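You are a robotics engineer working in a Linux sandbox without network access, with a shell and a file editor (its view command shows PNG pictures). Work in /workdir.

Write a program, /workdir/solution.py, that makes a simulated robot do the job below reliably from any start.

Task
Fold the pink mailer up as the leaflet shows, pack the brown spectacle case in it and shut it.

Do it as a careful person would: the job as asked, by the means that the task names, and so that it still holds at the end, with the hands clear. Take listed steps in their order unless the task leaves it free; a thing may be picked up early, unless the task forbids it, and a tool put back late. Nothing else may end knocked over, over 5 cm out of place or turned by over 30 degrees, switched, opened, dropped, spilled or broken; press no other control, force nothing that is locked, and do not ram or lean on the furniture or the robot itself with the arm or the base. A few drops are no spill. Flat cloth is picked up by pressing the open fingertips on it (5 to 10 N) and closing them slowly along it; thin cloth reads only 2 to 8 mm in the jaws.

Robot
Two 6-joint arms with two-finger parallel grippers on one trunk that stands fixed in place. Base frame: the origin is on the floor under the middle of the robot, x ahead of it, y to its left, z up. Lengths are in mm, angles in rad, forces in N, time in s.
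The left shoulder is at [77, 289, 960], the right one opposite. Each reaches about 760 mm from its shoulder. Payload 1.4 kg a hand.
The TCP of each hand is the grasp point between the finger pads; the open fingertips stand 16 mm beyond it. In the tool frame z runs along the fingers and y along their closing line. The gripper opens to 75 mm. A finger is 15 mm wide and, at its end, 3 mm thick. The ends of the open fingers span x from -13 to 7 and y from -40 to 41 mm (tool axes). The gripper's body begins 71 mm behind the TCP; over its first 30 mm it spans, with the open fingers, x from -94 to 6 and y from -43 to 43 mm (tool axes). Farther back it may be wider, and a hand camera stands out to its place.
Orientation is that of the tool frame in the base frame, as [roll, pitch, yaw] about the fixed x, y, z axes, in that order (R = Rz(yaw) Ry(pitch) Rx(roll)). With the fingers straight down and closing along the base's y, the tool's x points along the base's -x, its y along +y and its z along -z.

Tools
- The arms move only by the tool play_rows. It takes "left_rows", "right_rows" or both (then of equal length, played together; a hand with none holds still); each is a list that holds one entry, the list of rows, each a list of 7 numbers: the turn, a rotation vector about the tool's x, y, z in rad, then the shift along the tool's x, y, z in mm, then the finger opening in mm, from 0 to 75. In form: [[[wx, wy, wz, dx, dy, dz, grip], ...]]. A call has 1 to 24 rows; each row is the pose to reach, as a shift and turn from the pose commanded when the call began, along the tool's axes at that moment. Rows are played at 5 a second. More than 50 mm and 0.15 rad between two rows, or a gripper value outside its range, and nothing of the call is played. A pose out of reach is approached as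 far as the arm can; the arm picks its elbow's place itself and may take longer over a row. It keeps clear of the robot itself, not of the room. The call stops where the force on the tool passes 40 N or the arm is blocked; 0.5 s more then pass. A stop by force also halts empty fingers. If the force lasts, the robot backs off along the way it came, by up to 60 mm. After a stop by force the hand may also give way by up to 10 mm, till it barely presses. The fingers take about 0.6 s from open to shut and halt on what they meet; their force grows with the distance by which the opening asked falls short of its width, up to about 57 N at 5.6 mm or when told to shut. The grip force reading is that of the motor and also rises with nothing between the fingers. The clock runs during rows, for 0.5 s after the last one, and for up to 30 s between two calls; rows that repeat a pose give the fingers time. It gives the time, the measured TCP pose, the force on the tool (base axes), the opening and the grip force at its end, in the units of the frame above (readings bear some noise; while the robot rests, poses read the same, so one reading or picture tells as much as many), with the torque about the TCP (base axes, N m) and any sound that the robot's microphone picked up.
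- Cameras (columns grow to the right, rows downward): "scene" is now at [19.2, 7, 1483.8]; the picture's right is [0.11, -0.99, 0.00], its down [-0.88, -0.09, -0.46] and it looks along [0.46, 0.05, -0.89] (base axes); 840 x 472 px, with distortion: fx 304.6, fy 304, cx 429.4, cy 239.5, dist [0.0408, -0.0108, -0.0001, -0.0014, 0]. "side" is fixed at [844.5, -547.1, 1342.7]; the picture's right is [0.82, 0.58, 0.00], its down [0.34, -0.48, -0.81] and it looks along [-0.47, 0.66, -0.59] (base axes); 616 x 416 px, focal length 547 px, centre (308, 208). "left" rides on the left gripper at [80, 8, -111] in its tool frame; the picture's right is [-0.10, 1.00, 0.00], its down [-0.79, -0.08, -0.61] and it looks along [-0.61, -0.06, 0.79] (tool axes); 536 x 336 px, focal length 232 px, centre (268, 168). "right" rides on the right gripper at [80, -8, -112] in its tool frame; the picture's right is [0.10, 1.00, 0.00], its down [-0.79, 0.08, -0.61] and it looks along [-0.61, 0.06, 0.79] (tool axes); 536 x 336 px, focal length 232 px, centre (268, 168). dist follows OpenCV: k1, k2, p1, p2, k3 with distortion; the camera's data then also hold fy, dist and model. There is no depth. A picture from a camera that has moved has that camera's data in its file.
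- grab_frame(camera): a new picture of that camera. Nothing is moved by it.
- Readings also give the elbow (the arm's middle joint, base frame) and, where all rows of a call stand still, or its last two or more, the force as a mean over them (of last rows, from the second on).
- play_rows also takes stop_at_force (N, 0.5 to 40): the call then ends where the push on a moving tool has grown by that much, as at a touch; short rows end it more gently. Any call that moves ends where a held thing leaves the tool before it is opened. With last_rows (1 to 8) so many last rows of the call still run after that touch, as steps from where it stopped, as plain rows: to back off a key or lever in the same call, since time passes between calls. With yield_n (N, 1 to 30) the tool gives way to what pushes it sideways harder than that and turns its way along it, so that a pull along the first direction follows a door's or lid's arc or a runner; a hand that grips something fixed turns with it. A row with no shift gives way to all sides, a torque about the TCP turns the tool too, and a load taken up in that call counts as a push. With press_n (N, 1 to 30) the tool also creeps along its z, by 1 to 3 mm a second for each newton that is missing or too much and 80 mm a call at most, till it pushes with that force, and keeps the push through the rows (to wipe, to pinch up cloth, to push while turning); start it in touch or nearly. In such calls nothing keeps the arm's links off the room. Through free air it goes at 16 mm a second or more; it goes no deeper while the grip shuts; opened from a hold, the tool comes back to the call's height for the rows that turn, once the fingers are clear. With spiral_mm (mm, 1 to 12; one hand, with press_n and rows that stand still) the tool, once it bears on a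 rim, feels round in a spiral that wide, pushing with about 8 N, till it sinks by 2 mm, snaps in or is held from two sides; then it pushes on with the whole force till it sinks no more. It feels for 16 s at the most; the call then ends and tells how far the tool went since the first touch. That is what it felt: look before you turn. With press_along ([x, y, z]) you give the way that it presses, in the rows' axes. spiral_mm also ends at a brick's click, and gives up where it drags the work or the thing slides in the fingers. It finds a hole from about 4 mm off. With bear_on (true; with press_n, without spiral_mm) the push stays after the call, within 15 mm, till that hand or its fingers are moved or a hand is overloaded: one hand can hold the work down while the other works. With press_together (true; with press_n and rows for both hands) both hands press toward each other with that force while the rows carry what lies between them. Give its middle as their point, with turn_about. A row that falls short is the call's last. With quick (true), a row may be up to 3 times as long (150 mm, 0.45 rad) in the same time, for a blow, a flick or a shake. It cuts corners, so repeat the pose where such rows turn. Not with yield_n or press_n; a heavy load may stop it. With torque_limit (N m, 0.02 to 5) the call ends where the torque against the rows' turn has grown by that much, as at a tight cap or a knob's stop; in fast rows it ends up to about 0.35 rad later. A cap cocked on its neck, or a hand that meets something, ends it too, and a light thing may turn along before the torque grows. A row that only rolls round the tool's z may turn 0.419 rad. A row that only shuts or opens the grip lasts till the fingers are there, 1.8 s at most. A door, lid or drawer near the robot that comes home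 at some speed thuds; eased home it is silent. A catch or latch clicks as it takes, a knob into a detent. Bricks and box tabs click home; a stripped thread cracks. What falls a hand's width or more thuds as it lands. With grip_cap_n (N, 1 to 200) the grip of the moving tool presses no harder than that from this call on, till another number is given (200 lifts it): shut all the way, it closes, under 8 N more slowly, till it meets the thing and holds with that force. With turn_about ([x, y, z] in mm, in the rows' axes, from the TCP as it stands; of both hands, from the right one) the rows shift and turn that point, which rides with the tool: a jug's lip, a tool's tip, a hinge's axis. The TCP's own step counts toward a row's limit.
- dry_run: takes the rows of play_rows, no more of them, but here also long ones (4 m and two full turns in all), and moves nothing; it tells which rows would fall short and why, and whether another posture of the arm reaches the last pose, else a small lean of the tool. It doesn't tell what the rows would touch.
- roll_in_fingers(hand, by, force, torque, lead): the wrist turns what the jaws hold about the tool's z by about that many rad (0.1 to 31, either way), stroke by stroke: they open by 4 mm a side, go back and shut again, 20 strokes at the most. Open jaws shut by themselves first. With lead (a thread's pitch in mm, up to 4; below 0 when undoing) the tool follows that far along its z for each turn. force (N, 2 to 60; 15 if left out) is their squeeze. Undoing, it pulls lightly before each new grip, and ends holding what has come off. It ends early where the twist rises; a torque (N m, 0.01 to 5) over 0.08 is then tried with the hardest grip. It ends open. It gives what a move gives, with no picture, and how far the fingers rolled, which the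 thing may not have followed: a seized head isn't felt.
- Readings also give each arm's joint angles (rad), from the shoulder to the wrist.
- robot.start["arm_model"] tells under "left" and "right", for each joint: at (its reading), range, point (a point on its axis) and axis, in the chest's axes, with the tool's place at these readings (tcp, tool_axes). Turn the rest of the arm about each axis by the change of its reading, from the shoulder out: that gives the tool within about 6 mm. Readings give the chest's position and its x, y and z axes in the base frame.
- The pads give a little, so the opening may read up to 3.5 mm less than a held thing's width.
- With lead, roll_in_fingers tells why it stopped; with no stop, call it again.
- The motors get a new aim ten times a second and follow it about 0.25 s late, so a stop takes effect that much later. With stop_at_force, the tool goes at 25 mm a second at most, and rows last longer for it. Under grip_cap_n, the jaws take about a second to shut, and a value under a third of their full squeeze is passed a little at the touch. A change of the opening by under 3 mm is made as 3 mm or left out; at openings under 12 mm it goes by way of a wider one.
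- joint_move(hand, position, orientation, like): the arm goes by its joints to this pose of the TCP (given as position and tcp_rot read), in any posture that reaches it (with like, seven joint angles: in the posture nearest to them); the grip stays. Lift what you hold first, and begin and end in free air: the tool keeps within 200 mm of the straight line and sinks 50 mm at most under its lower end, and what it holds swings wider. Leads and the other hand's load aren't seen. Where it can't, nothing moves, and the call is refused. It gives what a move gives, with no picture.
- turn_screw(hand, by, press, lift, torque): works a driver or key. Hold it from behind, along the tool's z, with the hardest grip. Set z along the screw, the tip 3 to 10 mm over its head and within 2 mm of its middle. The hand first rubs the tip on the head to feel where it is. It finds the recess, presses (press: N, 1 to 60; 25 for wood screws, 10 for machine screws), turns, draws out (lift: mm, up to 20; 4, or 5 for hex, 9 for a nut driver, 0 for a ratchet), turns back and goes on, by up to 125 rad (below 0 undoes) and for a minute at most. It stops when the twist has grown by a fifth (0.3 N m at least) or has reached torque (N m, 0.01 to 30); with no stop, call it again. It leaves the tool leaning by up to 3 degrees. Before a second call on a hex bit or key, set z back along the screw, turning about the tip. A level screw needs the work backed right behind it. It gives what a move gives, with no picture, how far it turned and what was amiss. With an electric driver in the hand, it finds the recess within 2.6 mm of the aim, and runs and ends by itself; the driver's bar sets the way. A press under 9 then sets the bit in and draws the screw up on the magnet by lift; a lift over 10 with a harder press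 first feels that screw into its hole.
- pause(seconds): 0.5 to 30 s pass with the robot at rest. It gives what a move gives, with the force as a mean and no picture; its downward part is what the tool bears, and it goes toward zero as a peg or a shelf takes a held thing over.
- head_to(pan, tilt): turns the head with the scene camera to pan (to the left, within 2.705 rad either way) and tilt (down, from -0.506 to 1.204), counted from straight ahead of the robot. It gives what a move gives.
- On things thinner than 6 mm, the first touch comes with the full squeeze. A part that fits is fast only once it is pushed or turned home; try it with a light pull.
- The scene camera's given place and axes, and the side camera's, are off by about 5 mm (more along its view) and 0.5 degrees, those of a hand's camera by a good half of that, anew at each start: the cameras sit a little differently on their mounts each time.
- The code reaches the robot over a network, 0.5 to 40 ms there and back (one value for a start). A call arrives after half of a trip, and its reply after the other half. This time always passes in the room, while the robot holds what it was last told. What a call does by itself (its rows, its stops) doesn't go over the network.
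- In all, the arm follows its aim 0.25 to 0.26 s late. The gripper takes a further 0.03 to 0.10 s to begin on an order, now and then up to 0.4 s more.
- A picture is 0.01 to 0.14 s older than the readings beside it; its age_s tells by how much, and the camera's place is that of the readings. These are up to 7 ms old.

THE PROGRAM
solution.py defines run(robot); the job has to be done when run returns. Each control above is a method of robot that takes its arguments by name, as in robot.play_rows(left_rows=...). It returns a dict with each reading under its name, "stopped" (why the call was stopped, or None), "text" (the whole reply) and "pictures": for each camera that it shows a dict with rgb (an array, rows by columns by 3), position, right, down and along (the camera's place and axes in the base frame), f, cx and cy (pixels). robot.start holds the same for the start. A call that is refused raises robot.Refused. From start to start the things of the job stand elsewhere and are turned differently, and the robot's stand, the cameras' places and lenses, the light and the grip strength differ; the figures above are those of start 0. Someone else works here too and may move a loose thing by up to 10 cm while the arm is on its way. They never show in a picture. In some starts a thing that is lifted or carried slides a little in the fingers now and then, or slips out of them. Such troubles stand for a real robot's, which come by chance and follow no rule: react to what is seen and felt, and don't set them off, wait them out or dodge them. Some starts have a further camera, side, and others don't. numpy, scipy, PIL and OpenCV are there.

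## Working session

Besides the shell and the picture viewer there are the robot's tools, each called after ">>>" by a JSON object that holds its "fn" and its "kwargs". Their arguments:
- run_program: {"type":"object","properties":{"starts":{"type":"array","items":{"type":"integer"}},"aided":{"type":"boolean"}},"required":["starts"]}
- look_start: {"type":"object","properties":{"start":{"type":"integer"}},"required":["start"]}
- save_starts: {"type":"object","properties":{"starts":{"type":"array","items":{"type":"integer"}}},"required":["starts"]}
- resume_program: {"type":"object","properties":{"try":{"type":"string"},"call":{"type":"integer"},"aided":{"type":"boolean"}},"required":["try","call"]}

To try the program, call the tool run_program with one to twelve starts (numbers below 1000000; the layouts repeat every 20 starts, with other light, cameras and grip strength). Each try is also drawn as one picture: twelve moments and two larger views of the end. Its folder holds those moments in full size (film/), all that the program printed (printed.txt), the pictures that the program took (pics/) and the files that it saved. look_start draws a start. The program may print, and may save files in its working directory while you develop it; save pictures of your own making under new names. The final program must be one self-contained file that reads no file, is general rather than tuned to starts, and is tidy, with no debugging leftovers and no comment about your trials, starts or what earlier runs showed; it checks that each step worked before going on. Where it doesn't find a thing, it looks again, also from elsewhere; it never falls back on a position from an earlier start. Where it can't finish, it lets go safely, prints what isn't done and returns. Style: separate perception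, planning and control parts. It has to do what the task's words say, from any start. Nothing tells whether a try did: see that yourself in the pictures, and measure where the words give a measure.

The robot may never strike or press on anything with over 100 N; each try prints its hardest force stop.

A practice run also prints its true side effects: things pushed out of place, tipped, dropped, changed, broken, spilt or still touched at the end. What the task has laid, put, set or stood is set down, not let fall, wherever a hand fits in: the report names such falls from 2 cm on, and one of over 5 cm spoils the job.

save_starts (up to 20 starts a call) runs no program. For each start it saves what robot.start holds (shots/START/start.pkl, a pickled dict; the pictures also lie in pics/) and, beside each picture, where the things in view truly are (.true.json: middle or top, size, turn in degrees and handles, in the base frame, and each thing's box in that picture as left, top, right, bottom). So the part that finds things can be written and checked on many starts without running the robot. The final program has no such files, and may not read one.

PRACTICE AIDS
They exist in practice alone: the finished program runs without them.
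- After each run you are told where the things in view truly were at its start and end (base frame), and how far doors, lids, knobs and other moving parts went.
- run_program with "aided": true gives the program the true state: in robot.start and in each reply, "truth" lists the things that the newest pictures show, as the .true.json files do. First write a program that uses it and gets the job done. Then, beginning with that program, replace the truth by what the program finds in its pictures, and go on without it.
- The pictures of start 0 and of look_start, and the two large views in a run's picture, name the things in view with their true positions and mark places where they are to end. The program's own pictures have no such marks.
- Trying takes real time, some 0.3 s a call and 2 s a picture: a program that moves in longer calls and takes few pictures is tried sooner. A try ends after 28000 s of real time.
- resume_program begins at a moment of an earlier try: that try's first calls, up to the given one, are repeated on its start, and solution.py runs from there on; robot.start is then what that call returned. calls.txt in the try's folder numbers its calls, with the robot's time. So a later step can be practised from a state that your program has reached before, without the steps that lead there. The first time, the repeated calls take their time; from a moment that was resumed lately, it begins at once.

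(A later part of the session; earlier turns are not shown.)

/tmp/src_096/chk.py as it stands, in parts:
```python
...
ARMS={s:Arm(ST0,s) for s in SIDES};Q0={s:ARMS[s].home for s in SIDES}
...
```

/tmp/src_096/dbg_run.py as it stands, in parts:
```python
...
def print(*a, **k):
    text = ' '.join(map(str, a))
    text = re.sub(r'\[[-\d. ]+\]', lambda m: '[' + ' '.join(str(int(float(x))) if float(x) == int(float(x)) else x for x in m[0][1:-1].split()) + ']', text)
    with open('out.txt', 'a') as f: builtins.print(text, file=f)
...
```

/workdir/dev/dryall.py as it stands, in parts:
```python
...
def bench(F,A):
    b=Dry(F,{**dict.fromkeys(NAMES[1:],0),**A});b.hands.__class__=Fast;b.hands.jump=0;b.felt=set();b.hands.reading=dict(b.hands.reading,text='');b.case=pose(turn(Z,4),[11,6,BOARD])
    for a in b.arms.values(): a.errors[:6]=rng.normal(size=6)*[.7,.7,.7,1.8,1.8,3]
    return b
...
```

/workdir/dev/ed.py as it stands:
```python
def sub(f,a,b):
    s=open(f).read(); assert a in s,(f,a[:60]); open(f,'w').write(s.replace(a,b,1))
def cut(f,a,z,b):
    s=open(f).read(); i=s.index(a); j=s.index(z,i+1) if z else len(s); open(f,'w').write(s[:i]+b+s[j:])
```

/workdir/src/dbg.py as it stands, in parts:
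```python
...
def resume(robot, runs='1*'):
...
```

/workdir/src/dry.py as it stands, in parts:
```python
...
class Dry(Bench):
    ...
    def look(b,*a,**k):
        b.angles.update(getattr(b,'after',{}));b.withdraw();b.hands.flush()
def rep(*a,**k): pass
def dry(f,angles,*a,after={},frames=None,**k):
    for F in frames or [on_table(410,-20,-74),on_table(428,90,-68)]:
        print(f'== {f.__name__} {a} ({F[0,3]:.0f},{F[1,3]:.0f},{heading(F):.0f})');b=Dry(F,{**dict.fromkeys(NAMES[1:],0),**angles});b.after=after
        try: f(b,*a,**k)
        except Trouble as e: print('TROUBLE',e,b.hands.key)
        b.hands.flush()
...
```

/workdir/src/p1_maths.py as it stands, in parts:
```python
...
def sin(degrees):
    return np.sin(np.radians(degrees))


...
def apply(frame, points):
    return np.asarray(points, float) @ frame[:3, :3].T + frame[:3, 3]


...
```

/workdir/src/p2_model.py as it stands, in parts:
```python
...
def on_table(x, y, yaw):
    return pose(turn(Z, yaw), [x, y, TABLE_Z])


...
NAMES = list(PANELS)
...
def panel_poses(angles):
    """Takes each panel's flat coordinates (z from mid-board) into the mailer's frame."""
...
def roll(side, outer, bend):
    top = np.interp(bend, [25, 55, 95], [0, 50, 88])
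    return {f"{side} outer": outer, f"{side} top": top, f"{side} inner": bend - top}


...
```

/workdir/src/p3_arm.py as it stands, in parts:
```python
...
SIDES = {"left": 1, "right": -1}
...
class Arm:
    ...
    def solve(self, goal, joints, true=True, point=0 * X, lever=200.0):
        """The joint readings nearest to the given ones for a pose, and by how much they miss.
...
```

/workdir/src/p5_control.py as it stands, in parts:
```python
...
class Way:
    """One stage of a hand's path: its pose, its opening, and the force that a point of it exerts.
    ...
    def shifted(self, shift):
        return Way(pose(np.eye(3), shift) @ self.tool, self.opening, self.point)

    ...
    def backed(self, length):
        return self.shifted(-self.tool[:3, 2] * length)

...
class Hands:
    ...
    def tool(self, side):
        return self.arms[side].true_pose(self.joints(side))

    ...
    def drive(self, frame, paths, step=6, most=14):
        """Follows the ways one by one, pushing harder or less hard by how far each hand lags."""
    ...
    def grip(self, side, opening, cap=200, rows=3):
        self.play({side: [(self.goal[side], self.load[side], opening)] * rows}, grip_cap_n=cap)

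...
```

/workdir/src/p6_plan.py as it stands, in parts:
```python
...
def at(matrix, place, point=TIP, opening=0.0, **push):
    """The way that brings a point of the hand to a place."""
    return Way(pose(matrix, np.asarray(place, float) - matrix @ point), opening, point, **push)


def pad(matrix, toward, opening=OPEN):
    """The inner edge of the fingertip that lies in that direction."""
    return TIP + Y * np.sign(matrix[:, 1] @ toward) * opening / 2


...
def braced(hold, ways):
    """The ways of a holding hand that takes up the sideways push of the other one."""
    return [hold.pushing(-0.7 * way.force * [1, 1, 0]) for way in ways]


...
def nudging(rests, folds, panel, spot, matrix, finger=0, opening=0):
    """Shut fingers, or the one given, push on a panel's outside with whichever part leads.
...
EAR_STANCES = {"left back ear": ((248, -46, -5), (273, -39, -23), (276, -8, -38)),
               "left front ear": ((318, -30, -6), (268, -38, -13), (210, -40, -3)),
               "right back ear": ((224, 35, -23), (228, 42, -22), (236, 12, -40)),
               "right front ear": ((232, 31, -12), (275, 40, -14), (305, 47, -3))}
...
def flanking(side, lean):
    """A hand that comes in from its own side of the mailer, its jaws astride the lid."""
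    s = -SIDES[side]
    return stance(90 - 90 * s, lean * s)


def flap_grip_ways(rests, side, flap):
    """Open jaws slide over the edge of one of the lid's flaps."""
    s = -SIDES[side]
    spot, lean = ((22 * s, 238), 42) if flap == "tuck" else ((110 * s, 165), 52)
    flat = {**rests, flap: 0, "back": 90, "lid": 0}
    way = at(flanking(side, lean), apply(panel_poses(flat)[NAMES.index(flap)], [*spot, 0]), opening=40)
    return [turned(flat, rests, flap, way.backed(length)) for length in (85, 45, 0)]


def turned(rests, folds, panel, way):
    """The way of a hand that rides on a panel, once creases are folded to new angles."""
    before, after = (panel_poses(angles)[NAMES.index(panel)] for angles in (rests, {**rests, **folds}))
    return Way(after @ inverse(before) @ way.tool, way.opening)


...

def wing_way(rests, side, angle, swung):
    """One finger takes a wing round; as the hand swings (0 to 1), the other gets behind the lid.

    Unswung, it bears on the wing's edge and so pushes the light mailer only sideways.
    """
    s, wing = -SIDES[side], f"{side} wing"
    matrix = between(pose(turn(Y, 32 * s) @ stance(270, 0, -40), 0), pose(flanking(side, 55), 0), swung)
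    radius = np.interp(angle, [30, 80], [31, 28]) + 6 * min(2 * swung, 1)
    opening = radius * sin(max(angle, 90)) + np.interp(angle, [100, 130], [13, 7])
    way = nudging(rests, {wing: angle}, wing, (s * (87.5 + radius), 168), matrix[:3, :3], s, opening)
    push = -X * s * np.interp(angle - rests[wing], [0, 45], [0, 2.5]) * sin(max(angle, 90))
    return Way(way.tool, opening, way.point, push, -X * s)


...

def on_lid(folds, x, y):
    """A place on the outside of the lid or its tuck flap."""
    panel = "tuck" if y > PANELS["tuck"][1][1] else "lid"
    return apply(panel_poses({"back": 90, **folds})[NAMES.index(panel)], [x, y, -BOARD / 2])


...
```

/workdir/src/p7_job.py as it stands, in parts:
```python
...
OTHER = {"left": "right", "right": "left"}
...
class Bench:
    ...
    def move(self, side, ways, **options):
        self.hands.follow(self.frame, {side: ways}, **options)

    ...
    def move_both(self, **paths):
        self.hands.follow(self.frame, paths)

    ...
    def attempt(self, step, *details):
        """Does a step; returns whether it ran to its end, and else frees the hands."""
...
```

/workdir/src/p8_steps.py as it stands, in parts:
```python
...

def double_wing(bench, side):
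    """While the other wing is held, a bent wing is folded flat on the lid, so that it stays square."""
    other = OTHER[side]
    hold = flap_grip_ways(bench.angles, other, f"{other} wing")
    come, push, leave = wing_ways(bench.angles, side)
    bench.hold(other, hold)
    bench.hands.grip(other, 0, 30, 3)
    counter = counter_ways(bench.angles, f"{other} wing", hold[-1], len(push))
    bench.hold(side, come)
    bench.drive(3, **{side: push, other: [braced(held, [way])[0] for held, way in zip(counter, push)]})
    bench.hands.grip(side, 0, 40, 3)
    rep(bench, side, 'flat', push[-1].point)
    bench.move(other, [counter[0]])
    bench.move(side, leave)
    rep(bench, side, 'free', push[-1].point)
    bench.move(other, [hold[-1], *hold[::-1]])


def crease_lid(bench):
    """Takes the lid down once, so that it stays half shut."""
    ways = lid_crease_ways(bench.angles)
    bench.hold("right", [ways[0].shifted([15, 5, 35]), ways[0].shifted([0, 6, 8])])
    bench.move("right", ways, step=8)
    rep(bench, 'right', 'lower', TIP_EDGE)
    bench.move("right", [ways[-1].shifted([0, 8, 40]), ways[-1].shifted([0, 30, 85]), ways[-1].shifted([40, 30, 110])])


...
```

```bash
cd /workdir/src; export OMP_NUM_THREADS=1 OPENBLAS_NUM_THREADS=1; mkdir -p ../dev/bak124; cp p*.py ../dev/bak124/; python3 - <<'E'
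exec(open('/workdir/dev/ed.py').read())
cut('p6_plan.py','def flap_grip_ways','def turned','''def flap_grip_ways(rests, side, flap, corner=False):
    """Open jaws slide over the edge of one of the lid's flaps, or over the tuck flap's corner."""
    s = -SIDES[side]
    x, y, lean = (56, 231, 42) if corner else (22, 238, 42) if flap == "tuck" else (110, 165, 52)
    flat = {**rests, flap: 0, "back": 90, "lid": 0}
    way = at(flanking(side, lean), apply(panel_poses(flat)[NAMES.index(flap)], [x * s, y, 0]), opening=40)
    return [turned(flat, rests, flap, way.backed(length)) for length in (85, 45, 0)]


''')
cut('p6_plan.py','def wing_way','def on_lid','''def wing_way(rests, side, angle):
    """One finger takes a wing round, while the other one closes in behind the lid."""
    s, wing, radius = -SIDES[side], f"{side} wing", 29
    opening = radius * sin(max(angle, 90)) + np.interp(angle, [90, 120], [11, 6])
    way = nudging(rests, {wing: angle}, wing, (s * (87.5 + radius), 170), flanking(side, 55), s, opening)
    unbacked = np.array([1, angle < 90, 0])
    return Way(way.tool, opening, way.point, way.force * unbacked * (angle > rests[wing]), way.drive * unbacked)


def wing_ways(rests, side):
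    """The ways by which a hand comes to a bent wing, takes it round to the lid, and lets it go."""
    s = -SIDES[side]
    angles = [*np.linspace(rests[f"{side} wing"] - 16, 112, 7), 127, 142, 155, 166]
    ways = [wing_way(rests, side, angle) for angle in angles]
    matrix = ways[-1].tool[:3, :3]
    out = [at(matrix, [x * s, y, 113], pad(matrix, Y, opening), opening)
           for x, y, opening in ((64, 62, 22), (72, 63, 42), (82, 66, 66))]
    return ([ways[0].shifted([55 * s, 8, 40]), ways[0].shifted([14 * s, 8, 0]), ways[0]],
            ways[1:], [*out, out[-1].backed(70)])


''')
cut('p8_steps.py','def double_wing','def crease_lid','''def double_wing(bench, side):
    """While the lid is held by its tuck flap, a bent wing is folded flat on it, so that it stays square."""
    other = OTHER[side]
    hold = flap_grip_ways(bench.angles, other, "tuck", corner=True)
    come, push, leave = wing_ways(bench.angles, side)
    bench.hold(other, hold)
    bench.hands.grip(other, 0, 45, 3)
    held = Way(hold[-1].tool, 0, force=-Z * 4)
    bench.move(other, [held])
    bench.hold(side, come)
    bench.drive(3, **{side: push, other: braced(held, push)})
    bench.hands.grip(side, 0, 40, 3)
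    rep(bench, side, 'flat', push[-1].point)
    bench.move_both(**{side: leave, other: [held]})
    rep(bench, side, 'free', push[-1].point)
    bench.move(other, [Way(held.tool), hold[-1], *hold[::-1]])


''')
E
cat > /tmp/t2.py <<'E'
exec(open('/workdir/src/dry.py').read())
T={'front':90,'back':90,**roll('left',90,179),**roll('right',90,179),**{e:90 for e in EAR_STANCES},'left wing':42,'right wing':42}
fr=[on_table(398,-5,-87),on_table(418,75,-80)]
dry(double_wing,T,'left',frames=fr)
dry(double_wing,{**T,'left wing':96},'right',frames=fr)
E
python3 /tmp/t2.py; cat > x_b.py <<'E'
def main(robot):
    b = resume(robot)
    for s in SIDES:
        print('>>',s); b.attempt(double_wing,s); b.look()
E
./mk x_b.py; grep -B3 ">> double wing left 1" ../runs/124_start{46,52,40}/out.txt | grep LOOK | cut -c1-100
```

```text
== double_wing ('left',) (398,-5,-87)
  double_wing:375 n28 llim=10@11 rlim=11@20
  double_wing:376 n3 r:lid=5@1 r:tuck=-1@1
  double_wing:378 n2 r:lid=5@1 r:tuck=-1@1
  double_wing:379 n17 llim=12@1 l:LW=5@17
  double_wing:380 n18 l:lid=2@16 l:tuck=2@16 l:LW=-7@18 r:lid=5@1 r:tuck=-1@1
  double_wing:381 n3 l:lid=-4@1 l:tuck=-4@1 l:LW=-11@1
  double_wing:383 n11 l:lid=4@3 l:tuck=4@3 l:LW=-5@1 r:lid=5@1 r:tuck=-1@1
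  double_wing:385 n13 rlim=11@13 r:lid=5@1 r:tuck=-1@1
== double_wing ('left',) (418,75,-80)
  double_wing:375 n29 llim=10@7 rlim=0@21
  double_wing:376 n3 r:lid=5@1 r:tuck=-1@1
  double_wing:378 n2 r:lid=5@1 r:tuck=-1@1
  double_wing:379 n17 llim=11@1 l:LW=5@17
  double_wing:380 n18 l:lid=2@16 l:tuck=2@16 l:LW=-7@18 r:lid=5@1 r:tuck=-1@1
  double_wing:381 n3 l:lid=-4@1 l:tuck=-4@1 l:LW=-11@1
  double_wing:383 n11 l:lid=4@3 l:tuck=4@3 l:LW=-5@1 r:lid=5@1 r:tuck=-1@1
  double_wing:385 n13 rlim=0@11 r:lid=5@1 r:tuck=-1@1
== double_wing ('right',) (398,-5,-87)
  double_wing:375 n25 rlim=10@11
  double_wing:376 n3 l:lid=5@1 l:tuck=-1@1
  double_wing:378 n2 l:lid=5@1 l:tuck=-1@1
  double_wing:379 n20 rlim=10@1 r:RW=5@20
  double_wing:380 n18 l:lid=5@1 l:tuck=-1@1 r:lid=2@16 r:tuck=2@16 r:RW=-7@18
  double_wing:381 n3 r:lid=-4@1 r:tuck=-4@1 r:RW=-11@1
  double_wing:383 n11 l:lid=5@1 l:tuck=-1@1 r:lid=4@3 r:tuck=4@3 r:RW=-5@1
  double_wing:385 n13 l:lid=5@1 l:tuck=-1@1
== double_wing ('right',) (418,75,-80)
  double_wing:375 n27 rlim=10@13
  double_wing:376 n3 l:lid=5@1 l:tuck=-1@1
  double_wing:378 n2 l:lid=5@1 l:tuck=-1@1
  double_wing:379 n25 rlim=10@1 r:RW=5@25
  double_wing:380 n18 l:lid=5@1 l:tuck=-1@1 r:lid=2@16 r:tuck=2@16 r:RW=-7@18
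  double_wing:381 n3 r:lid=-4@1 r:tuck=-4@1 r:RW=-11@1
  double_wing:383 n11 l:lid=5@1 l:tuck=-1@1 r:lid=4@3 r:tuck=4@3 r:RW=-5@1
  double_wing:385 n13 l:lid=5@1 l:tuck=-1@1
../runs/124_start46/out.txt-LOOK19 call 530 t949 at 408,61,-82 moved [1 0 -2] vs [0 0 0] 0.84 front=
../runs/124_start52/out.txt-LOOK20 call 558 t961 at 399,-4,-87 moved [0 1 0] vs [0 1 1] 0.85 front=8
../runs/124_start40/out.txt-LOOK19 call 551 t941 at 402,-2,-86 moved [0 1 1] vs [0 1 1] 0.83 front=8
```

```bash
cd /workdir/src; export OMP_NUM_THREADS=1 OPENBLAS_NUM_THREADS=1; sed -n 75,92p p3_arm.py; cat > /tmp/t2.py <<'E'
exec(open('/workdir/src/dry.py').read())
np.set_printoptions(suppress=True,linewidth=200,precision=2)
print(ARMS['right'].limits)
for F in [on_table(398,-5,-87),on_table(418,75,-80),on_table(426,110,-78)]:
  for side in SIDES:
    arm=ARMS[side];s=-SIDES[side];o=[]
    for lean in (42,50,58):
        w=at(flanking(side,lean),[56*s,55,176]);q,m=arm.solve(F@w.tool,arm.home);q2,m2=arm.solve(F@w.backed(85).tool,arm.home);o+=[q[2:],q2[3].round(2),round(max(m,m2))]
    print(side,*o)
E
python3 /tmp/t2.py
```

```text
            joints = np.clip(joints + step * min(1, 0.4 / np.abs(step).max()), *limits)
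        return joints, np.linalg.norm(miss)

    def reach(self, goal, point, joints):
        """The joint readings for a pose; at the arm's limits the hand turns a little about the point."""
        joints, miss = self.solve(goal, joints, point=point)
        if miss > 0.5:
            joints, miss = self.solve(goal, joints, point=point, lever=8)
        if miss > 3:
            raise Trouble(f"the {self.side} hand can't reach its place")
        return joints

    def read_joints(self, reading):
        joints = np.array(reading[f"{self.side}_joint angles"])[self.JOINTS]
        return self.solve(read_pose(reading, self.side), joints, true=False)[0]


def read_pose(reading, side):
[[-2.53 -1.49  0.23 -1.49  0.08 -2.01]
 [ 2.97  2.01  3.    1.49  3.06  2.01]]
left [ 1.51  0.79  0.92 -1.  ] 1.12 0 [ 1.62  0.65  0.78 -1.  ] 1.01 0 [ 1.73  0.49  0.65 -0.97] 0.92 0
right [ 1.38  0.93  0.88 -1.16] 1.29 0 [ 1.48  0.83  0.74 -1.17] 1.22 0 [ 1.57  0.72  0.6  -1.17] 1.18 0
left [ 1.6   0.82  0.89 -1.1 ] 1.18 0 [ 1.7   0.71  0.75 -1.11] 1.11 0 [ 1.79  0.6   0.61 -1.11] 1.07 0
right [ 0.77  1.17  0.89 -1.14] 1.49 5 [ 0.96  1.01  0.75 -1.14] 1.4 0 [ 1.1   0.86  0.61 -1.12] 1.28 0
left [ 1.6   0.87  0.88 -1.17] 1.24 0 [ 1.68  0.78  0.73 -1.19] 1.2 0 [ 1.75  0.69  0.59 -1.21] 1.19 0
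right [ 0.23  1.42  0.89 -1.11] 1.49 111 [ 0.55  1.18  0.75 -1.11] 1.49 7 [ 0.82  0.96  0.61 -1.09] 1.41 0
```

```bash
cd /workdir/src; sed -i 's/(56, 231, 42) if corner/(57, 231, 60) if corner/' p6_plan.py; ./mk x_b.py
```

```text
(no output)
```

>>> {"fn": "resume_program", "kwargs": {"try": "124_start46", "call": 530, "aided": true}}

```text
start 46: the program ran to its end; ended at 1024 s after 48 calls; force stops 0; side effects: none; picture: runs/125_start46/film.png
truly, at the start (base frame, mm): pink mailer middle [375.0, 155.0, 741.0], turned -53.0 degrees; brown spectacle case middle [625.0, 82.0, 756.0], turned -34.0 degrees; pink mailer inside top [379.0, 157.0, 743.0], turned -53.0 degrees; pink mailer left outer wall middle [301.0, 254.0, 741.0], turned to -0.0 degrees (shut 90.0, open 0.0); pink mailer left wall top middle [283.0, 277.0, 741.0], turned to 0.0 degrees (shut 90.0, open 0.0); pink mailer left inner wall middle [266.0, 300.0, 741.0], turned to 0.0 degrees (shut 90.0, open 0.0); pink mailer left front ear middle [239.0, 202.0, 741.0], turned to -0.0 degrees (shut 90.0, open 0.0); pink mailer left back ear middle [368.0, 299.0, 741.0], turned to 0.0 degrees (shut 90.0, open 0.0); pink mailer front wall middle [310.0, 106.0, 741.0], turned to 0.0 degrees (shut 90.0, open 0.0); pink mailer back wall middle [441.0, 204.0, 741.0], turned to -0.0 degrees (shut 90.0, open 0.0); pink mailer left lid wing middle [443.0, 338.0, 741.0], turned to 0.0 degrees (shut 90.0, open 0.0); pink mailer lid middle [505.0, 253.0, 741.0], turned to -0.0 degrees (shut 90.0, open 0.0); pink mailer right outer wall middle [450.0, 56.0, 741.0], turned to -0.0 degrees (shut 90.0, open 0.0); pink mailer right front ear middle [383.0, 11.0, 741.0], turned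 to -0.0 degrees (shut 90.0, open 0.0); pink mailer right back ear middle [512.0, 108.0, 741.0], turned to 0.0 degrees (shut 90.0, open 0.0); pink mailer right wall top middle [467.0, 33.0, 741.0], turned to 0.0 degrees (shut 90.0, open 0.0)
truly, at the end (base frame, mm): pink mailer middle [396.0, 56.0, 741.0], turned -82.0 degrees; brown spectacle case middle [408.0, 58.0, 759.0], turned 102.0 degrees; pink mailer inside top [400.0, 57.0, 743.0], turned -82.0 degrees; pink mailer left lid wing middle [421.0, 147.0, 849.0], turned to 91.8 degrees (shut 90.0, open 0.0); pink mailer right lid wing middle [446.0, -23.0, 849.0], turned to 93.3 degrees (shut 90.0, open 0.0); pink mailer tuck flap middle [450.0, 64.0, 924.0], turned to 1.3 degrees (shut 90.0, open 0.0); pink mailer right wall top middle [410.0, -38.0, 793.0], turned to 77.6 degrees (shut 90.0, open 0.0); pink mailer left wall top middle [382.0, 151.0, 793.0], turned to 89.3 degrees (shut 90.0, open 0.0); pink mailer lid middle [452.0, 64.0, 847.0], turned to 0.2 degrees (shut 90.0, open 0.0); pink mailer right front ear middle [379.0, -42.0, 766.0], turned to 89.5 degrees (shut 90.0, open 0.0); pink mailer right inner wall middle [410.0, -34.0, 769.0], turned to 101.4 degrees (shut 90.0, open 0.0); pink mailer right outer wall middle [411.0, -41.0, 767.0], turned to 89.6 degrees (shut 90.0, open 0.0); pink mailer left front ear middle [351.0, 146.0, 766.0], turned to 89.5 degrees (shut 90.0, open 0.0); pink mailer left outer wall middle [382.0, 154.0, 767.0], turned to 89.4 degrees (shut 90.0, open 0.0); pink mailer left inner wall middle [383.0, 147.0, 768.0], turned to 89.9 degrees (shut 90.0, open 0.0); pink mailer left back ear middle [414.0, 155.0, 766.0], turned to 89.5 degrees (shut 90.0, open 0.0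)
truly, parts that move: pink mailer left outer wall turns from 90 (shut) to 0 (open) degrees: -0 at the start, -2 to 90.5 on the way, 89.4 at the end; pink mailer left wall top turns from 90 (shut) to 0 (open) degrees: 0 at the start, 0 to 98.8 on the way, 89.3 at the end; pink mailer left inner wall turns from 90 (shut) to 0 (open) degrees: 0 at the start, -0.1 to 104.9 on the way, 89.9 at the end; pink mailer left front ear turns from 90 (shut) to 0 (open) degrees: -0 at the start, -74 to 172 on the way, 89.5 at the end; pink mailer left back ear turns from 90 (shut) to 0 (open) degrees: 0 at the start, -22.5 to 156.5 on the way, 89.5 at the end; pink mailer front wall turns from 90 (shut) to 0 (open) degrees: 0 at the start, 0 to 159.7 on the way, 90.4 at the end; pink mailer back wall turns from 90 (shut) to 0 (open) degrees: -0 at the start, -0.2 to 144.7 on the way, 90.3 at the end; pink mailer left lid wing turns from 90 (shut) to 0 (open) degrees: 0 at the start, 0 to 172 on the way, 91.8 at the end
```

```bash
cd /workdir; cut -c1-150 runs/125_start46/out.txt
```

```text
resumed /workdir/runs/124_start46/s19.pkl
>> left
  .l [-112 40 117] err [0 2 -1] F0+0 box [0 1 1] LW=42 lid=1 tuck=2
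  .l [-107 35 118] err [-1 2 -1] F1+1 box [0 1 1] LW=55
  .l [-100 28 118] err [1 0 0] F1+1 box [0 1 1] LW=73
  .l [-93 25 118] err [0 -1 0] F2+1 box [0 1 1] LW=86
  .l [-85 25 118] err [1 -2 0] F2+0 box [0 1 1] LW=102
  .l [-77 24 119] err [2 -4 0] F2-0 box [0 1 1] LW=114
  .l [-70 29 118] err [1 -3 0] F2-0 box [0 1 0] LW=128 front=90
  .l [-66 35 117] err [-1 -2 -1] F2-0 box [0 1 0] LW=142
  .l [-63 40 117] err [-2 -3 -1] F1+0 box [0 1 0] LW=152
  .l [-61 46 116] err [-3 -3 -2] F1+0 box [0 1 -1] LW=161
flat    l tip [-60 48 116] err [-2 0 -2] rot 1 f [-1 -2 0] w6/33N box [0 1 -1] LW=172 tuck=2
free    l tip [-138 26 157] err [-1 0 0] rot 0 f [1 -1 0] w66/0N box [0 1 -1] LW=92 front=89
LOOK20 call 554 t986 at 407,60,-81 moved [1 1 -1] vs [0 0 0] 0.83 front=89 back=90 LO=89 LT=89 LI=90 LFE=90 LBE=90 LW=92 RO=90 RT=78 RI=101 RFE=90 RBE
packed [0 11 19] 3 seen [-1 13 2]
>> right
  .r [110 38 116] err [0 0 -2] F0+0 box [0 0 0] lid=2 tuck=0
  .r [107 35 116] err [1 3 -2] F0+1 box [0 0 0] RW=50
  .r [100 29 116] err [1 1 -2] F1+1 box [0 0 0] RW=69
  .r [93 25 116] err [0 0 -2] F2+1 box [0 0 0] RW=85
  .r [83 24 115] err [-2 -3 -3] F2+0 box [0 0 0] RW=102
  .r [76 23 115] err [-2 -5 -3] F2-0 box [0 0 0] front=90 RW=115
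  .r [67 27 118] err [-3 -4 0] F2-1 box [0 0 0] RW=131
  .r [65 34 117] err [1 -3 -1] F2-0 box [0 0 -1] LO=88 RW=143
  .r [61 39 116] err [2 -4 -2] F1-0 box [0 0 -1] RW=151
  .r [60 45 116] err [3 -3 -2] F1-0 box [0 0 -1] RW=165
flat    r tip [60 46 116] err [3 -1 -2] rot 1 f [1 -2 1] w6/33N box [0 0 -2] RW=172
free    r tip [138 27 154] err [1 0 -2] rot 0 f [-1 1 -1] w66/0N box [0 0 -2] RW=93
LOOK21 call 578 t1024 at 405,60,-81 moved [0 0 -3] vs [0 -1 -1] 0.82 front=90 back=89 LO=89 LT=89 LI=90 LFE=90 LBE=90 LW=92 RO=90 RT=78 RI=101 RFE=90 
packed [0 12 19] 4 seen [-1 14 3]
```

```bash
cd /workdir; grep -n "t58[89]\|t590" runs/124_start52/out.txt | cut -c1-250; sed -n 316,326p runs/124_start52/calls.txt; grep -n "def on_reply" -A16 src/dbg*.py | cut -c1-260; grep -n "watch" src/dbg*.py | cut -c1-250; ls runs/124_start52/*.txt
```

```text
193:  !! t588 ['stopped in row 1 (right hand): the held thing left the tool; the commanded pose is now the measured one']
194:  !! t589 ['stopped in row 3 (right hand): the held thing left the tool; the commanded pose is now the measured one']
196:  !! t590 ['stopped in row 3 (left hand): the force on the tool passed its limit at 40 N (the readings are from after the stop); the commanded pose is now the measured one']
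316 584.1 s play_rows
317 585.4 s play_rows
318 586.1 s play_rows
319 587.6 s play_rows
320 589.3 s play_rows
321 590.4 s play_rows
322 592.5 s play_rows
323 593.2 s joint_move
324 593.9 s joint_move
325 597.0 s play_rows
326 597.0 s grab_frame
src/dbg.py:45:             hands={k: getattr(h, k) for k in 'commanded sense aim goal load opening'.split()}, truth={k: v for k, v in TRUTH.items() if k not in ('bench', 'watch', 'verbose', 'pics')}, extra={k: v for k, v in vars(b).items() if k not i
src/dbg.py:120:    for s in TRUTH.get('watch', ()): rep(TRUTH['bench'](), s, str(TRUTH['calls']), cams=())
runs/124_start52/calls.txt
runs/124_start52/out.txt
runs/124_start52/printed.txt
```

```bash
cd /workdir; cat > solution.py <<'E'
def run(robot):
    out=open('out.txt','w')
    def show(r): print(r['left_position'],r['left_contact_force'],r['right_position'],r['right_contact_force'],r['right_grip_width'],r.get('stopped'),file=out,flush=True)
    show(robot.start); print(robot.start['text'][:500],file=out)
    show(robot.pause(seconds=1))
    show(robot.play_rows(left_rows=[[[0,0,0,0,0,0,0]]*3]))
E
```

```text
(no output)
```

>>> {"fn": "resume_program", "kwargs": {"try": "124_start52", "call": 320, "aided": true}}

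```text
start 52: the program ran to its end; ended at 592 s after 2 calls; force stops 0; side effects: sale mailer is still touched; sale mailer right side is still touched; sale mailer right roll is still touched; sale mailer right inner is still touched; picture: runs/126_start52/film.png
truly, at the start (base frame, mm): pink mailer middle [407.0, 110.0, 741.0], turned -17.0 degrees; brown spectacle case middle [624.0, -93.0, 756.0], turned -149.0 degrees; pink mailer inside top [408.0, 114.0, 743.0], turned -17.0 degrees; pink mailer left outer wall middle [289.0, 147.0, 741.0], turned to -0.0 degrees (shut 90.0, open 0.0); pink mailer left wall top middle [261.0, 155.0, 741.0], turned to 0.0 degrees (shut 90.0, open 0.0); pink mailer left inner wall middle [234.0, 164.0, 741.0], turned to 0.0 degrees (shut 90.0, open 0.0); pink mailer left back ear middle [317.0, 222.0, 741.0], turned to 0.0 degrees (shut 90.0, open 0.0); pink mailer left front ear middle [269.0, 68.0, 741.0], turned to -0.0 degrees (shut 90.0, open 0.0); pink mailer back wall middle [431.0, 188.0, 741.0], turned to -0.0 degrees (shut 90.0, open 0.0); pink mailer front wall middle [383.0, 32.0, 741.0], turned to 0.0 degrees (shut 90.0, open 0.0); pink mailer left lid wing middle [355.0, 298.0, 741.0], turned to 0.0 degrees (shut 90.0, open 0.0); pink mailer lid middle [455.0, 265.0, 741.0], turned to -0.0 degrees (shut 90.0, open 0.0); pink mailer right outer wall middle [526.0, 73.0, 741.0], turned to -0.0 degrees (shut 90.0, open 0.0); pink mailer right back ear middle [545.0, 152.0, 741.0], turned to 0.0 degrees (shut 90.0, open 0.0); pink mailer right front ear middle [497.0, -3.0, 741.0], turned to -0.0 degrees (shut 90.0, open 0.0); pink mailer tuck flap middle [478.0, 338.0, 741.0], turned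 to -0.0 degrees (shut 90.0, open 0.0)
truly, at the end (base frame, mm): pink mailer middle [431.0, 18.0, 743.0], turned -71.0 degrees; brown spectacle case middle [628.0, -248.0, 756.0], turned -174.0 degrees; pink mailer inside top [434.0, 19.0, 744.0], turned -71.0 degrees; pink mailer right wall top middle [478.0, -116.0, 777.0], turned to 10.0 degrees (shut 90.0, open 0.0); pink mailer right inner wall middle [483.0, -129.0, 801.0], turned to 17.4 degrees (shut 90.0, open 0.0); pink mailer right outer wall middle [470.0, -95.0, 759.0], turned to 34.9 degrees (shut 90.0, open 0.0); pink mailer right front ear middle [428.0, -87.0, 773.0], turned to 81.9 degrees (shut 90.0, open 0.0); pink mailer front wall middle [372.0, -3.0, 768.0], turned to 77.5 degrees (shut 90.0, open 0.0); pink mailer left front ear middle [363.0, 96.0, 771.0], turned to 86.9 degrees (shut 90.0, open 0.0); pink mailer right back ear middle [505.0, -61.0, 776.0], turned to 80.5 degrees (shut 90.0, open 0.0); pink mailer left back ear middle [439.0, 126.0, 773.0], turned to 81.1 degrees (shut 90.0, open 0.0); pink mailer back wall middle [494.0, 40.0, 766.0], turned to 66.5 degrees (shut 90.0, open 0.0); pink mailer left outer wall middle [389.0, 135.0, 741.0], turned to 0.8 degrees (shut 90.0, open 0.0); pink mailer left wall top middle [380.0, 162.0, 742.0], turned to 0.8 degrees (shut 90.0, open 0.0); pink mailer right lid wing middle [558.0, -48.0, 843.0], turned to 1.3 degrees (shut 90.0, open 0.0); pink mailer lid middle [523.0, 52.0, 840.0], turned to 1.0 degrees (shut 90.0, open 0.0)
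truly, parts that move: pink mailer left outer wall turns from 90 (shut) to 0 (open) degrees: -0 at the start, -5.3 to 9.6 on the way, 0.8 at the end; pink mailer left wall top turns from 90 (shut) to 0 (open) degrees: 0 at the start, -0.1 to 9.4 on the way, 0.8 at the end; pink mailer left inner wall turns from 90 (shut) to 0 (open) degrees: 0 at the start, -0.1 to 50.7 on the way, 21.6 at the end; pink mailer left back ear turns from 90 (shut) to 0 (open) degrees: 0 at the start, -18.1 to 156.3 on the way, 81.1 at the end; pink mailer left front ear turns from 90 (shut) to 0 (open) degrees: -0 at the start, -74.5 to 165 on the way, 86.9 at the end; pink mailer back wall turns from 90 (shut) to 0 (open) degrees: -0 at the start, -0.2 to 143 on the way, 66.5 at the end; pink mailer front wall turns from 90 (shut) to 0 (open) degrees: 0 at the start, -0.1 to 159.7 on the way, 77.5 at the end; pink mailer left lid wing turns from 90 (shut) to 0 (open) degrees: 0 at the start, 0 to 14.3 on the way, 1.4 at the end
```

```bash
cd /workdir; cut -c1-400 runs/126_start52/out.txt; sed -n 100,135p src/dbg.py | cut -c1-220
```

```text
[411.1, 48.0, 762.4] [-0.8, -0.6, 0.1] [474.4, -123.7, 785.0] [0.2, 0.6, -0.4] 5.1 stopped in row 3 (right hand): the held thing left the tool; the commanded pose is now the measured one
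clock: 589.3
left_position: [411.1, 48.0, 762.4]
left_tcp_rot: [-2.908, 0.375, -2.677]
left_contact_force: [-0.8, -0.6, 0.1]
left_ft_torque: [-0.01, 0.0, 0.01]
left_grip_width: 0.0
left_grasp_force: 40.7
left_joint angles: [0.618, 0.644, 0.0, 1.927, 0.182, 1.778, 0.995]
left_elbow: [206.0, 197.0, 1171.0]
right_position: [474.4, -123.7, 785.0]
right_tcp_rot: [2.611, 0.499, -2.953]
right_contact_force: [0.2, 0.6, -0.4]
right_ft_torque: [0.0, 0.0, 0.0]
right_grip_width: 5.1
right_grasp_force: 3.3
r
[411.2, 47.9, 762.4] [-0.2, 0.2, 1.1] [474.3, -123.7, 785.0] [-0.5, -0.7, -0.8] 5.1 None
[411.2, 47.9, 762.4] [-0.7, 0.2, 0.4] [474.3, -123.7, 785.0] [0.5, 0.2, 1.0] 5.1 None
        if is_tray(self.angles) and self.angles['lid'] < 25 and (self.case is not None or abs(c[0]) < 150):
            print('packed', c.round(), round(wrap(2 * (TRUTH['C']['yaw'] - heading(TRUTH['F']))) / 2), 'seen', self.case is not None and np.r_[self.case[:2, 3], heading(self.case)].round())
def _on_step(h, side, frame, way, extra):
    if not way.drive.any() or 'off' not in TRUTH: return
    t = h.reading.get('truth'); A = TRUTH.setdefault('A', {}); old = dict(A); A.update(true_angles(t))
    if true_frame(t) is not None: TRUTH['F'] = true_frame(t)
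    p = apply(inverse(frame) @ h.tool(side), way.point)
    print(f"  .{side[0]}", apply(inverse(TRUTH['off'] @ TRUTH['F']) @ frame, p).round(0), 'err', (p - way.place()).round(0), f'F{np.linalg.norm(way.force):.0f}{extra:+.0f}', 'box', difference(frame, TRUTH['off'] @ TRUTH[
Hands.on_step = _on_step

def _on_reply(h):
    extra = [l for l in h.reading['text'].split('\n') if not l.startswith(('clock', 'left_', 'right_', 'chest', 'head', 'left joints', 'right joints', 'stops so far'))]
    if extra: print('  !!', f"t{h.reading['clock']:.0f}", extra)
    F = true_frame(h.reading.get('truth'))
    if F is not None:
        d = difference(TRUTH.get('last', F), F)
        if np.linalg.norm(d[2:5] * [2, 1, 1]) > 5:
            fr = [f for f in traceback.extract_stack() if f.name not in ('<module>', 'run', 'main', 'do_job', 'work_through', 'attempt', '_on_reply', 'play') and f.filename == 'solution.py']
            print('  ~~ box', d[2:5].round().astype(int).tolist(), 'call', TRUTH['calls'], fr[0].name, '|', fr[0].line[:70])
        if np.linalg.norm(d[2:5] * [2, 1, 1]) > 5 or 'last' not in TRUTH: TRUTH['last'] = F
    for s in TRUTH.get('watch', ()): rep(TRUTH['bench'](), s, str(TRUTH['calls']), cams=())
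    if TRUTH.get('both'):
        print('     ', TRUTH['calls'], *[f"{s[0]} {difference(h.arms[s].chain(h.aim[s])[0], read_pose(h.reading, s)).round()} q{np.degrees(h.joints(s)).round()}" for s in SIDES], [l for l in h.reading['text'].split('\n')
Hands.on_reply = _on_reply
```

```bash
cd /workdir; for k in 'fold tuck 1' 'shut lid 1'; do for r in runs/121_* runs/124_*; do echo -n "$(basename $r) "; ./step $(basename $r) "$k" 130 | grep '^  \.l' | sed 's/.*err \[\([-0-9]*\) \([-0-9]*\) \([-0-9]*\)\].*/\2/' | tr '\n' ' '; echo -n " | "; ./step $(basename $r) "$k" 130 | grep '^  \.r' | sed 's/.*err \[\([-0-9]*\) \([-0-9]*\) \([-0-9]*\)\].*/\2/' | tr '\n' ' '; ./step $(basename $r) "$k" 230 | grep LOOK | head -1| sed 's/.*moved \(\[[^]]*\]\).*\(lid=[0-9]* tuck=[0-9]*\).*/\1 \2/' | tr '\n' ' '; echo; done; done
```

```text
121_start33 4 3 3 -1 -2 -2 -2 -1 -1 0 0 2 4  | 3 1 -1 -2 -1 4 3 8 7 8 9 [0 0 -4] lid=37 tuck=68 
121_start34 2 -1 0 -3 -4 -5 -6 -4 0 2 0 1 4  | 3 2 0 -4 -4 -2 0 7 5 7 7 [1 -1 1] lid=37 tuck=60 
121_start36 2 2 2 -1 -1 0 0 0 0 -1 -1 2 3  | 4 1 -1 1 1 2 3 9 5 8 11 [-2 -1 -3] lid=37 tuck=67 
121_start37 2 1 1 -2 -3 -4 -3 2 3 5 4 4 5  | 3 1 1 -1 -1 2 1 10 12 11 11 [1 -2 5] lid=39 tuck=60 
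121_start38  | 
121_start39 4 4 4 0 -2 -3 1 3 5 5 5 9 11  | 3 1 0 -2 3 5 4 8 11 11 21 [0 -1 -6] lid=38 tuck=71 
121_start42 2 2 2 -1 -1 -2 0 2 3 3 2 1 0  | 1 1 -1 -1 1 5 5 12 11 10 7 [0 -1 -1] lid=38 tuck=66 
121_start44 2 2 2 -1 0 -1 -1 0 0 0 0 2 3  | 3 1 -1 0 0 4 3 8 8 9 9 [0 1 -1] lid=38 tuck=68 
124_start40 3 4 7 9 10 11 12 11 8 6 7 -15 -30  | -3 4 11 19 22 25 15 7 9 34 4 [20 23 -98] lid=22 tuck=62 
124_start41 3 0 -2 -2 -3 -4 -5 -5 -5 -4 -5 -4 -3  | 3 3 1 0 0 -2 -6 0 6 1 1 [0 0 0] lid=36 tuck=62 
124_start43 3 2 2 -2 -3 -3 -4 -1 -1 0 2 5 7  | 3 1 0 -1 -3 -2 0 9 7 10 15 [-2 -3 -4] lid=39 tuck=68 
124_start45 3 2 2 -1 -2 -1 -1 0 1 1 1 1 3  | 1 -1 -2 -2 0 3 9 8 5 5 6 [2 -2 9] lid=39 tuck=60 
124_start46  | 
124_start47 2 0 0 -3 -5 -5 -6 -5 -5 -5 -4 -3 -2  | 2 1 -1 -2 -3 -2 -5 1 4 3 4 [0 -2 -4] lid=38 tuck=63 
124_start48 2 2 2 -1 -2 -3 -2 -2 -2 -2 -2 -3 -3  | 3 0 -1 -2 1 1 1 9 6 6 4 [0 -1 -2] lid=39 tuck=65 
124_start49 3 3 3 -1 -3 -4 -4 -4 -4 -3 -2 -2 -1  | 4 2 0 -1 -2 -1 -2 3 5 3 4 [0 0 1] lid=37 tuck=63 
124_start50 2 1 2 -2 -4 -4 -5 -2 -2 -2 0 -1 1  | 3 -1 -3 -5 -4 -1 -2 8 10 4 5 [2 2 6] lid=39 tuck=62 
124_start51 2 2 2 -1 -3 -3 -4 -4 -4 -3 -4 0 0  | 4 0 -1 -2 -3 -1 2 2 6 4 7 [-1 -2 -3] lid=38 tuck=65 
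124_start52 4 4 4 0 -2 -2 -1 1 4 6 5 6 7  | 4 1 1 -1 0 2 5 11 13 9 10 [1 -1 1] lid=39 tuck=58 
124_start55 2 2 3 1 -3 -3 0 2 2 3 4 7 8  | 3 0 0 -1 1 3 1 11 11 12 16 [-1 -1 -3] lid=38 tuck=70 
121_start33 4 4 3 3 1 -1 -3 -3 -3 -3 -3 -3 -3 -3 -2 -1 1  | 0 7 6 6 6 4 0 2 2 4 4 5 5 3 [-1 0 -3] lid=84 tuck=95 
121_start34 4 6 3 2 0 -3 -5 -4 -5 -5 -6 -6 -7 -7 -6 -5 -2  | -1 7 8 6 8 4 0 0 0 2 2 2 2 1 [-2 -1 -2] lid=86 tuck=94 
121_start36 3 2 1 1 0 -2 -4 -5 -4 -5 -5 -6 -7 -6 -5 -1 -1  | -1 4 4 5 4 2 2 3 2 0 1 1 2 0 [-1 1 -4] lid=86 tuck=93 
121_start37 3 3 2 2 -1 -3 -5 -5 -5 -5 -5 -5 -7 -8 -9 8 13  | 0 4 6 5 4 2 -1 1 2 3 2 2 2 0 [-4 -3 -6] lid=72 tuck=102 
121_start38  | 
121_start39 4 4 2 2 1 -2 -4 -4 -6 -5 -6 -7 -7 -7 -6 1 3  | 0 5 4 4 6 3 3 2 2 0 0 1 2 0 [-2 0 -4] lid=83 tuck=96 
121_start42 5 4 4 4 2 0 -2 -2 -2 -2 -2 -3 -5 -5 -3 -1 1  | 1 7 6 7 5 3 3 4 5 4 5 5 4 2 [-2 0 -3] lid=85 tuck=94 
121_start44 3 3 3 3 1 -1 -4 -4 -4 -4 -5 -4 -5 -5 -4 -1 2  | -1 6 6 7 5 5 2 2 2 3 3 3 3 1 [-2 -1 -4] lid=84 tuck=95 
124_start40 3 -3 4 9 9 9 8 9 9 9 5 0 -3 -3 -4 5 8  | -2 0 -2 3 7 9 10 11 12 20 13 11 7 0 [-5 -9 -46] lid=23 tuck=63 
124_start41 5 1 0 0 -1 -4 -5 -6 -6 -6 -5 -6 -6 -6 -5 -3 -1  | -2 6 5 7 4 2 -1 -1 0 1 2 3 2 3 [-2 -2 -4] lid=84 tuck=95 
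124_start43 4 3 -1 0 -1 -2 -5 -6 -7 -7 -7 -8 -8 -8 -7 -7 -3  | 0 5 4 5 4 2 2 0 -1 1 0 0 -3 -3 [-1 -1 -4] lid=83 tuck=96 
124_start45 4 2 3 2 1 -1 -3 -3 -3 -3 -2 -2 -2 -2 -2 -5 -2  | 0 5 5 6 6 3 1 2 3 4 4 6 7 6 [-3 -1 -4] lid=86 tuck=94 
124_start46  | 
124_start47 3 1 -1 1 0 -3 -5 -6 -6 -6 -5 -5 -6 -5 -5 -4 -3  | 0 2 3 5 5 3 0 0 0 2 2 3 3 2 [-2 -2 -4] lid=84 tuck=95 
124_start48 4 2 2 2 -1 -3 -5 -5 -5 -5 -5 -5 -5 -5 -4 -3 0  | -1 6 5 5 4 2 0 0 0 2 2 2 3 2 [-1 0 -2] lid=85 tuck=94 
124_start49 5 4 4 3 1 -1 -3 -3 -3 -3 -2 -3 -3 -3 -3 -5 -1  | 1 9 9 6 3 3 3 3 3 4 4 4 5 5 [-2 -2 -4] lid=86 tuck=94 
124_start50 4 4 1 2 0 -3 -5 -5 -4 -4 -5 -4 -5 -5 -4 -3 -1  | 0 5 5 6 5 3 1 2 2 1 2 4 4 2 [-2 -1 -2] lid=85 tuck=94 
124_start51 5 3 3 2 1 -1 -4 -4 -4 -4 -4 -5 -7 -6 -7 -4 -1  | 0 7 6 6 5 2 1 3 2 3 3 3 3 0 [-3 0 -2] lid=86 tuck=93 
124_start52 3 3 -1 0 -1 -4 -5 -5 -5 -5 -4 -4 -5 -5 -6 -3 0  | -2 4 5 6 3 0 -1 0 0 2 4 6 6 3 [-1 -1 -2] lid=85 tuck=94 
124_start55 4 4 4 4 2 0 -2 -2 -3 -3 -4 -4 -5 -4 -3 -1 1  | -1 9 6 7 7 5 3 3 3 5 5 4 2 2 [-2 0 0] lid=84 tuck=95 
```

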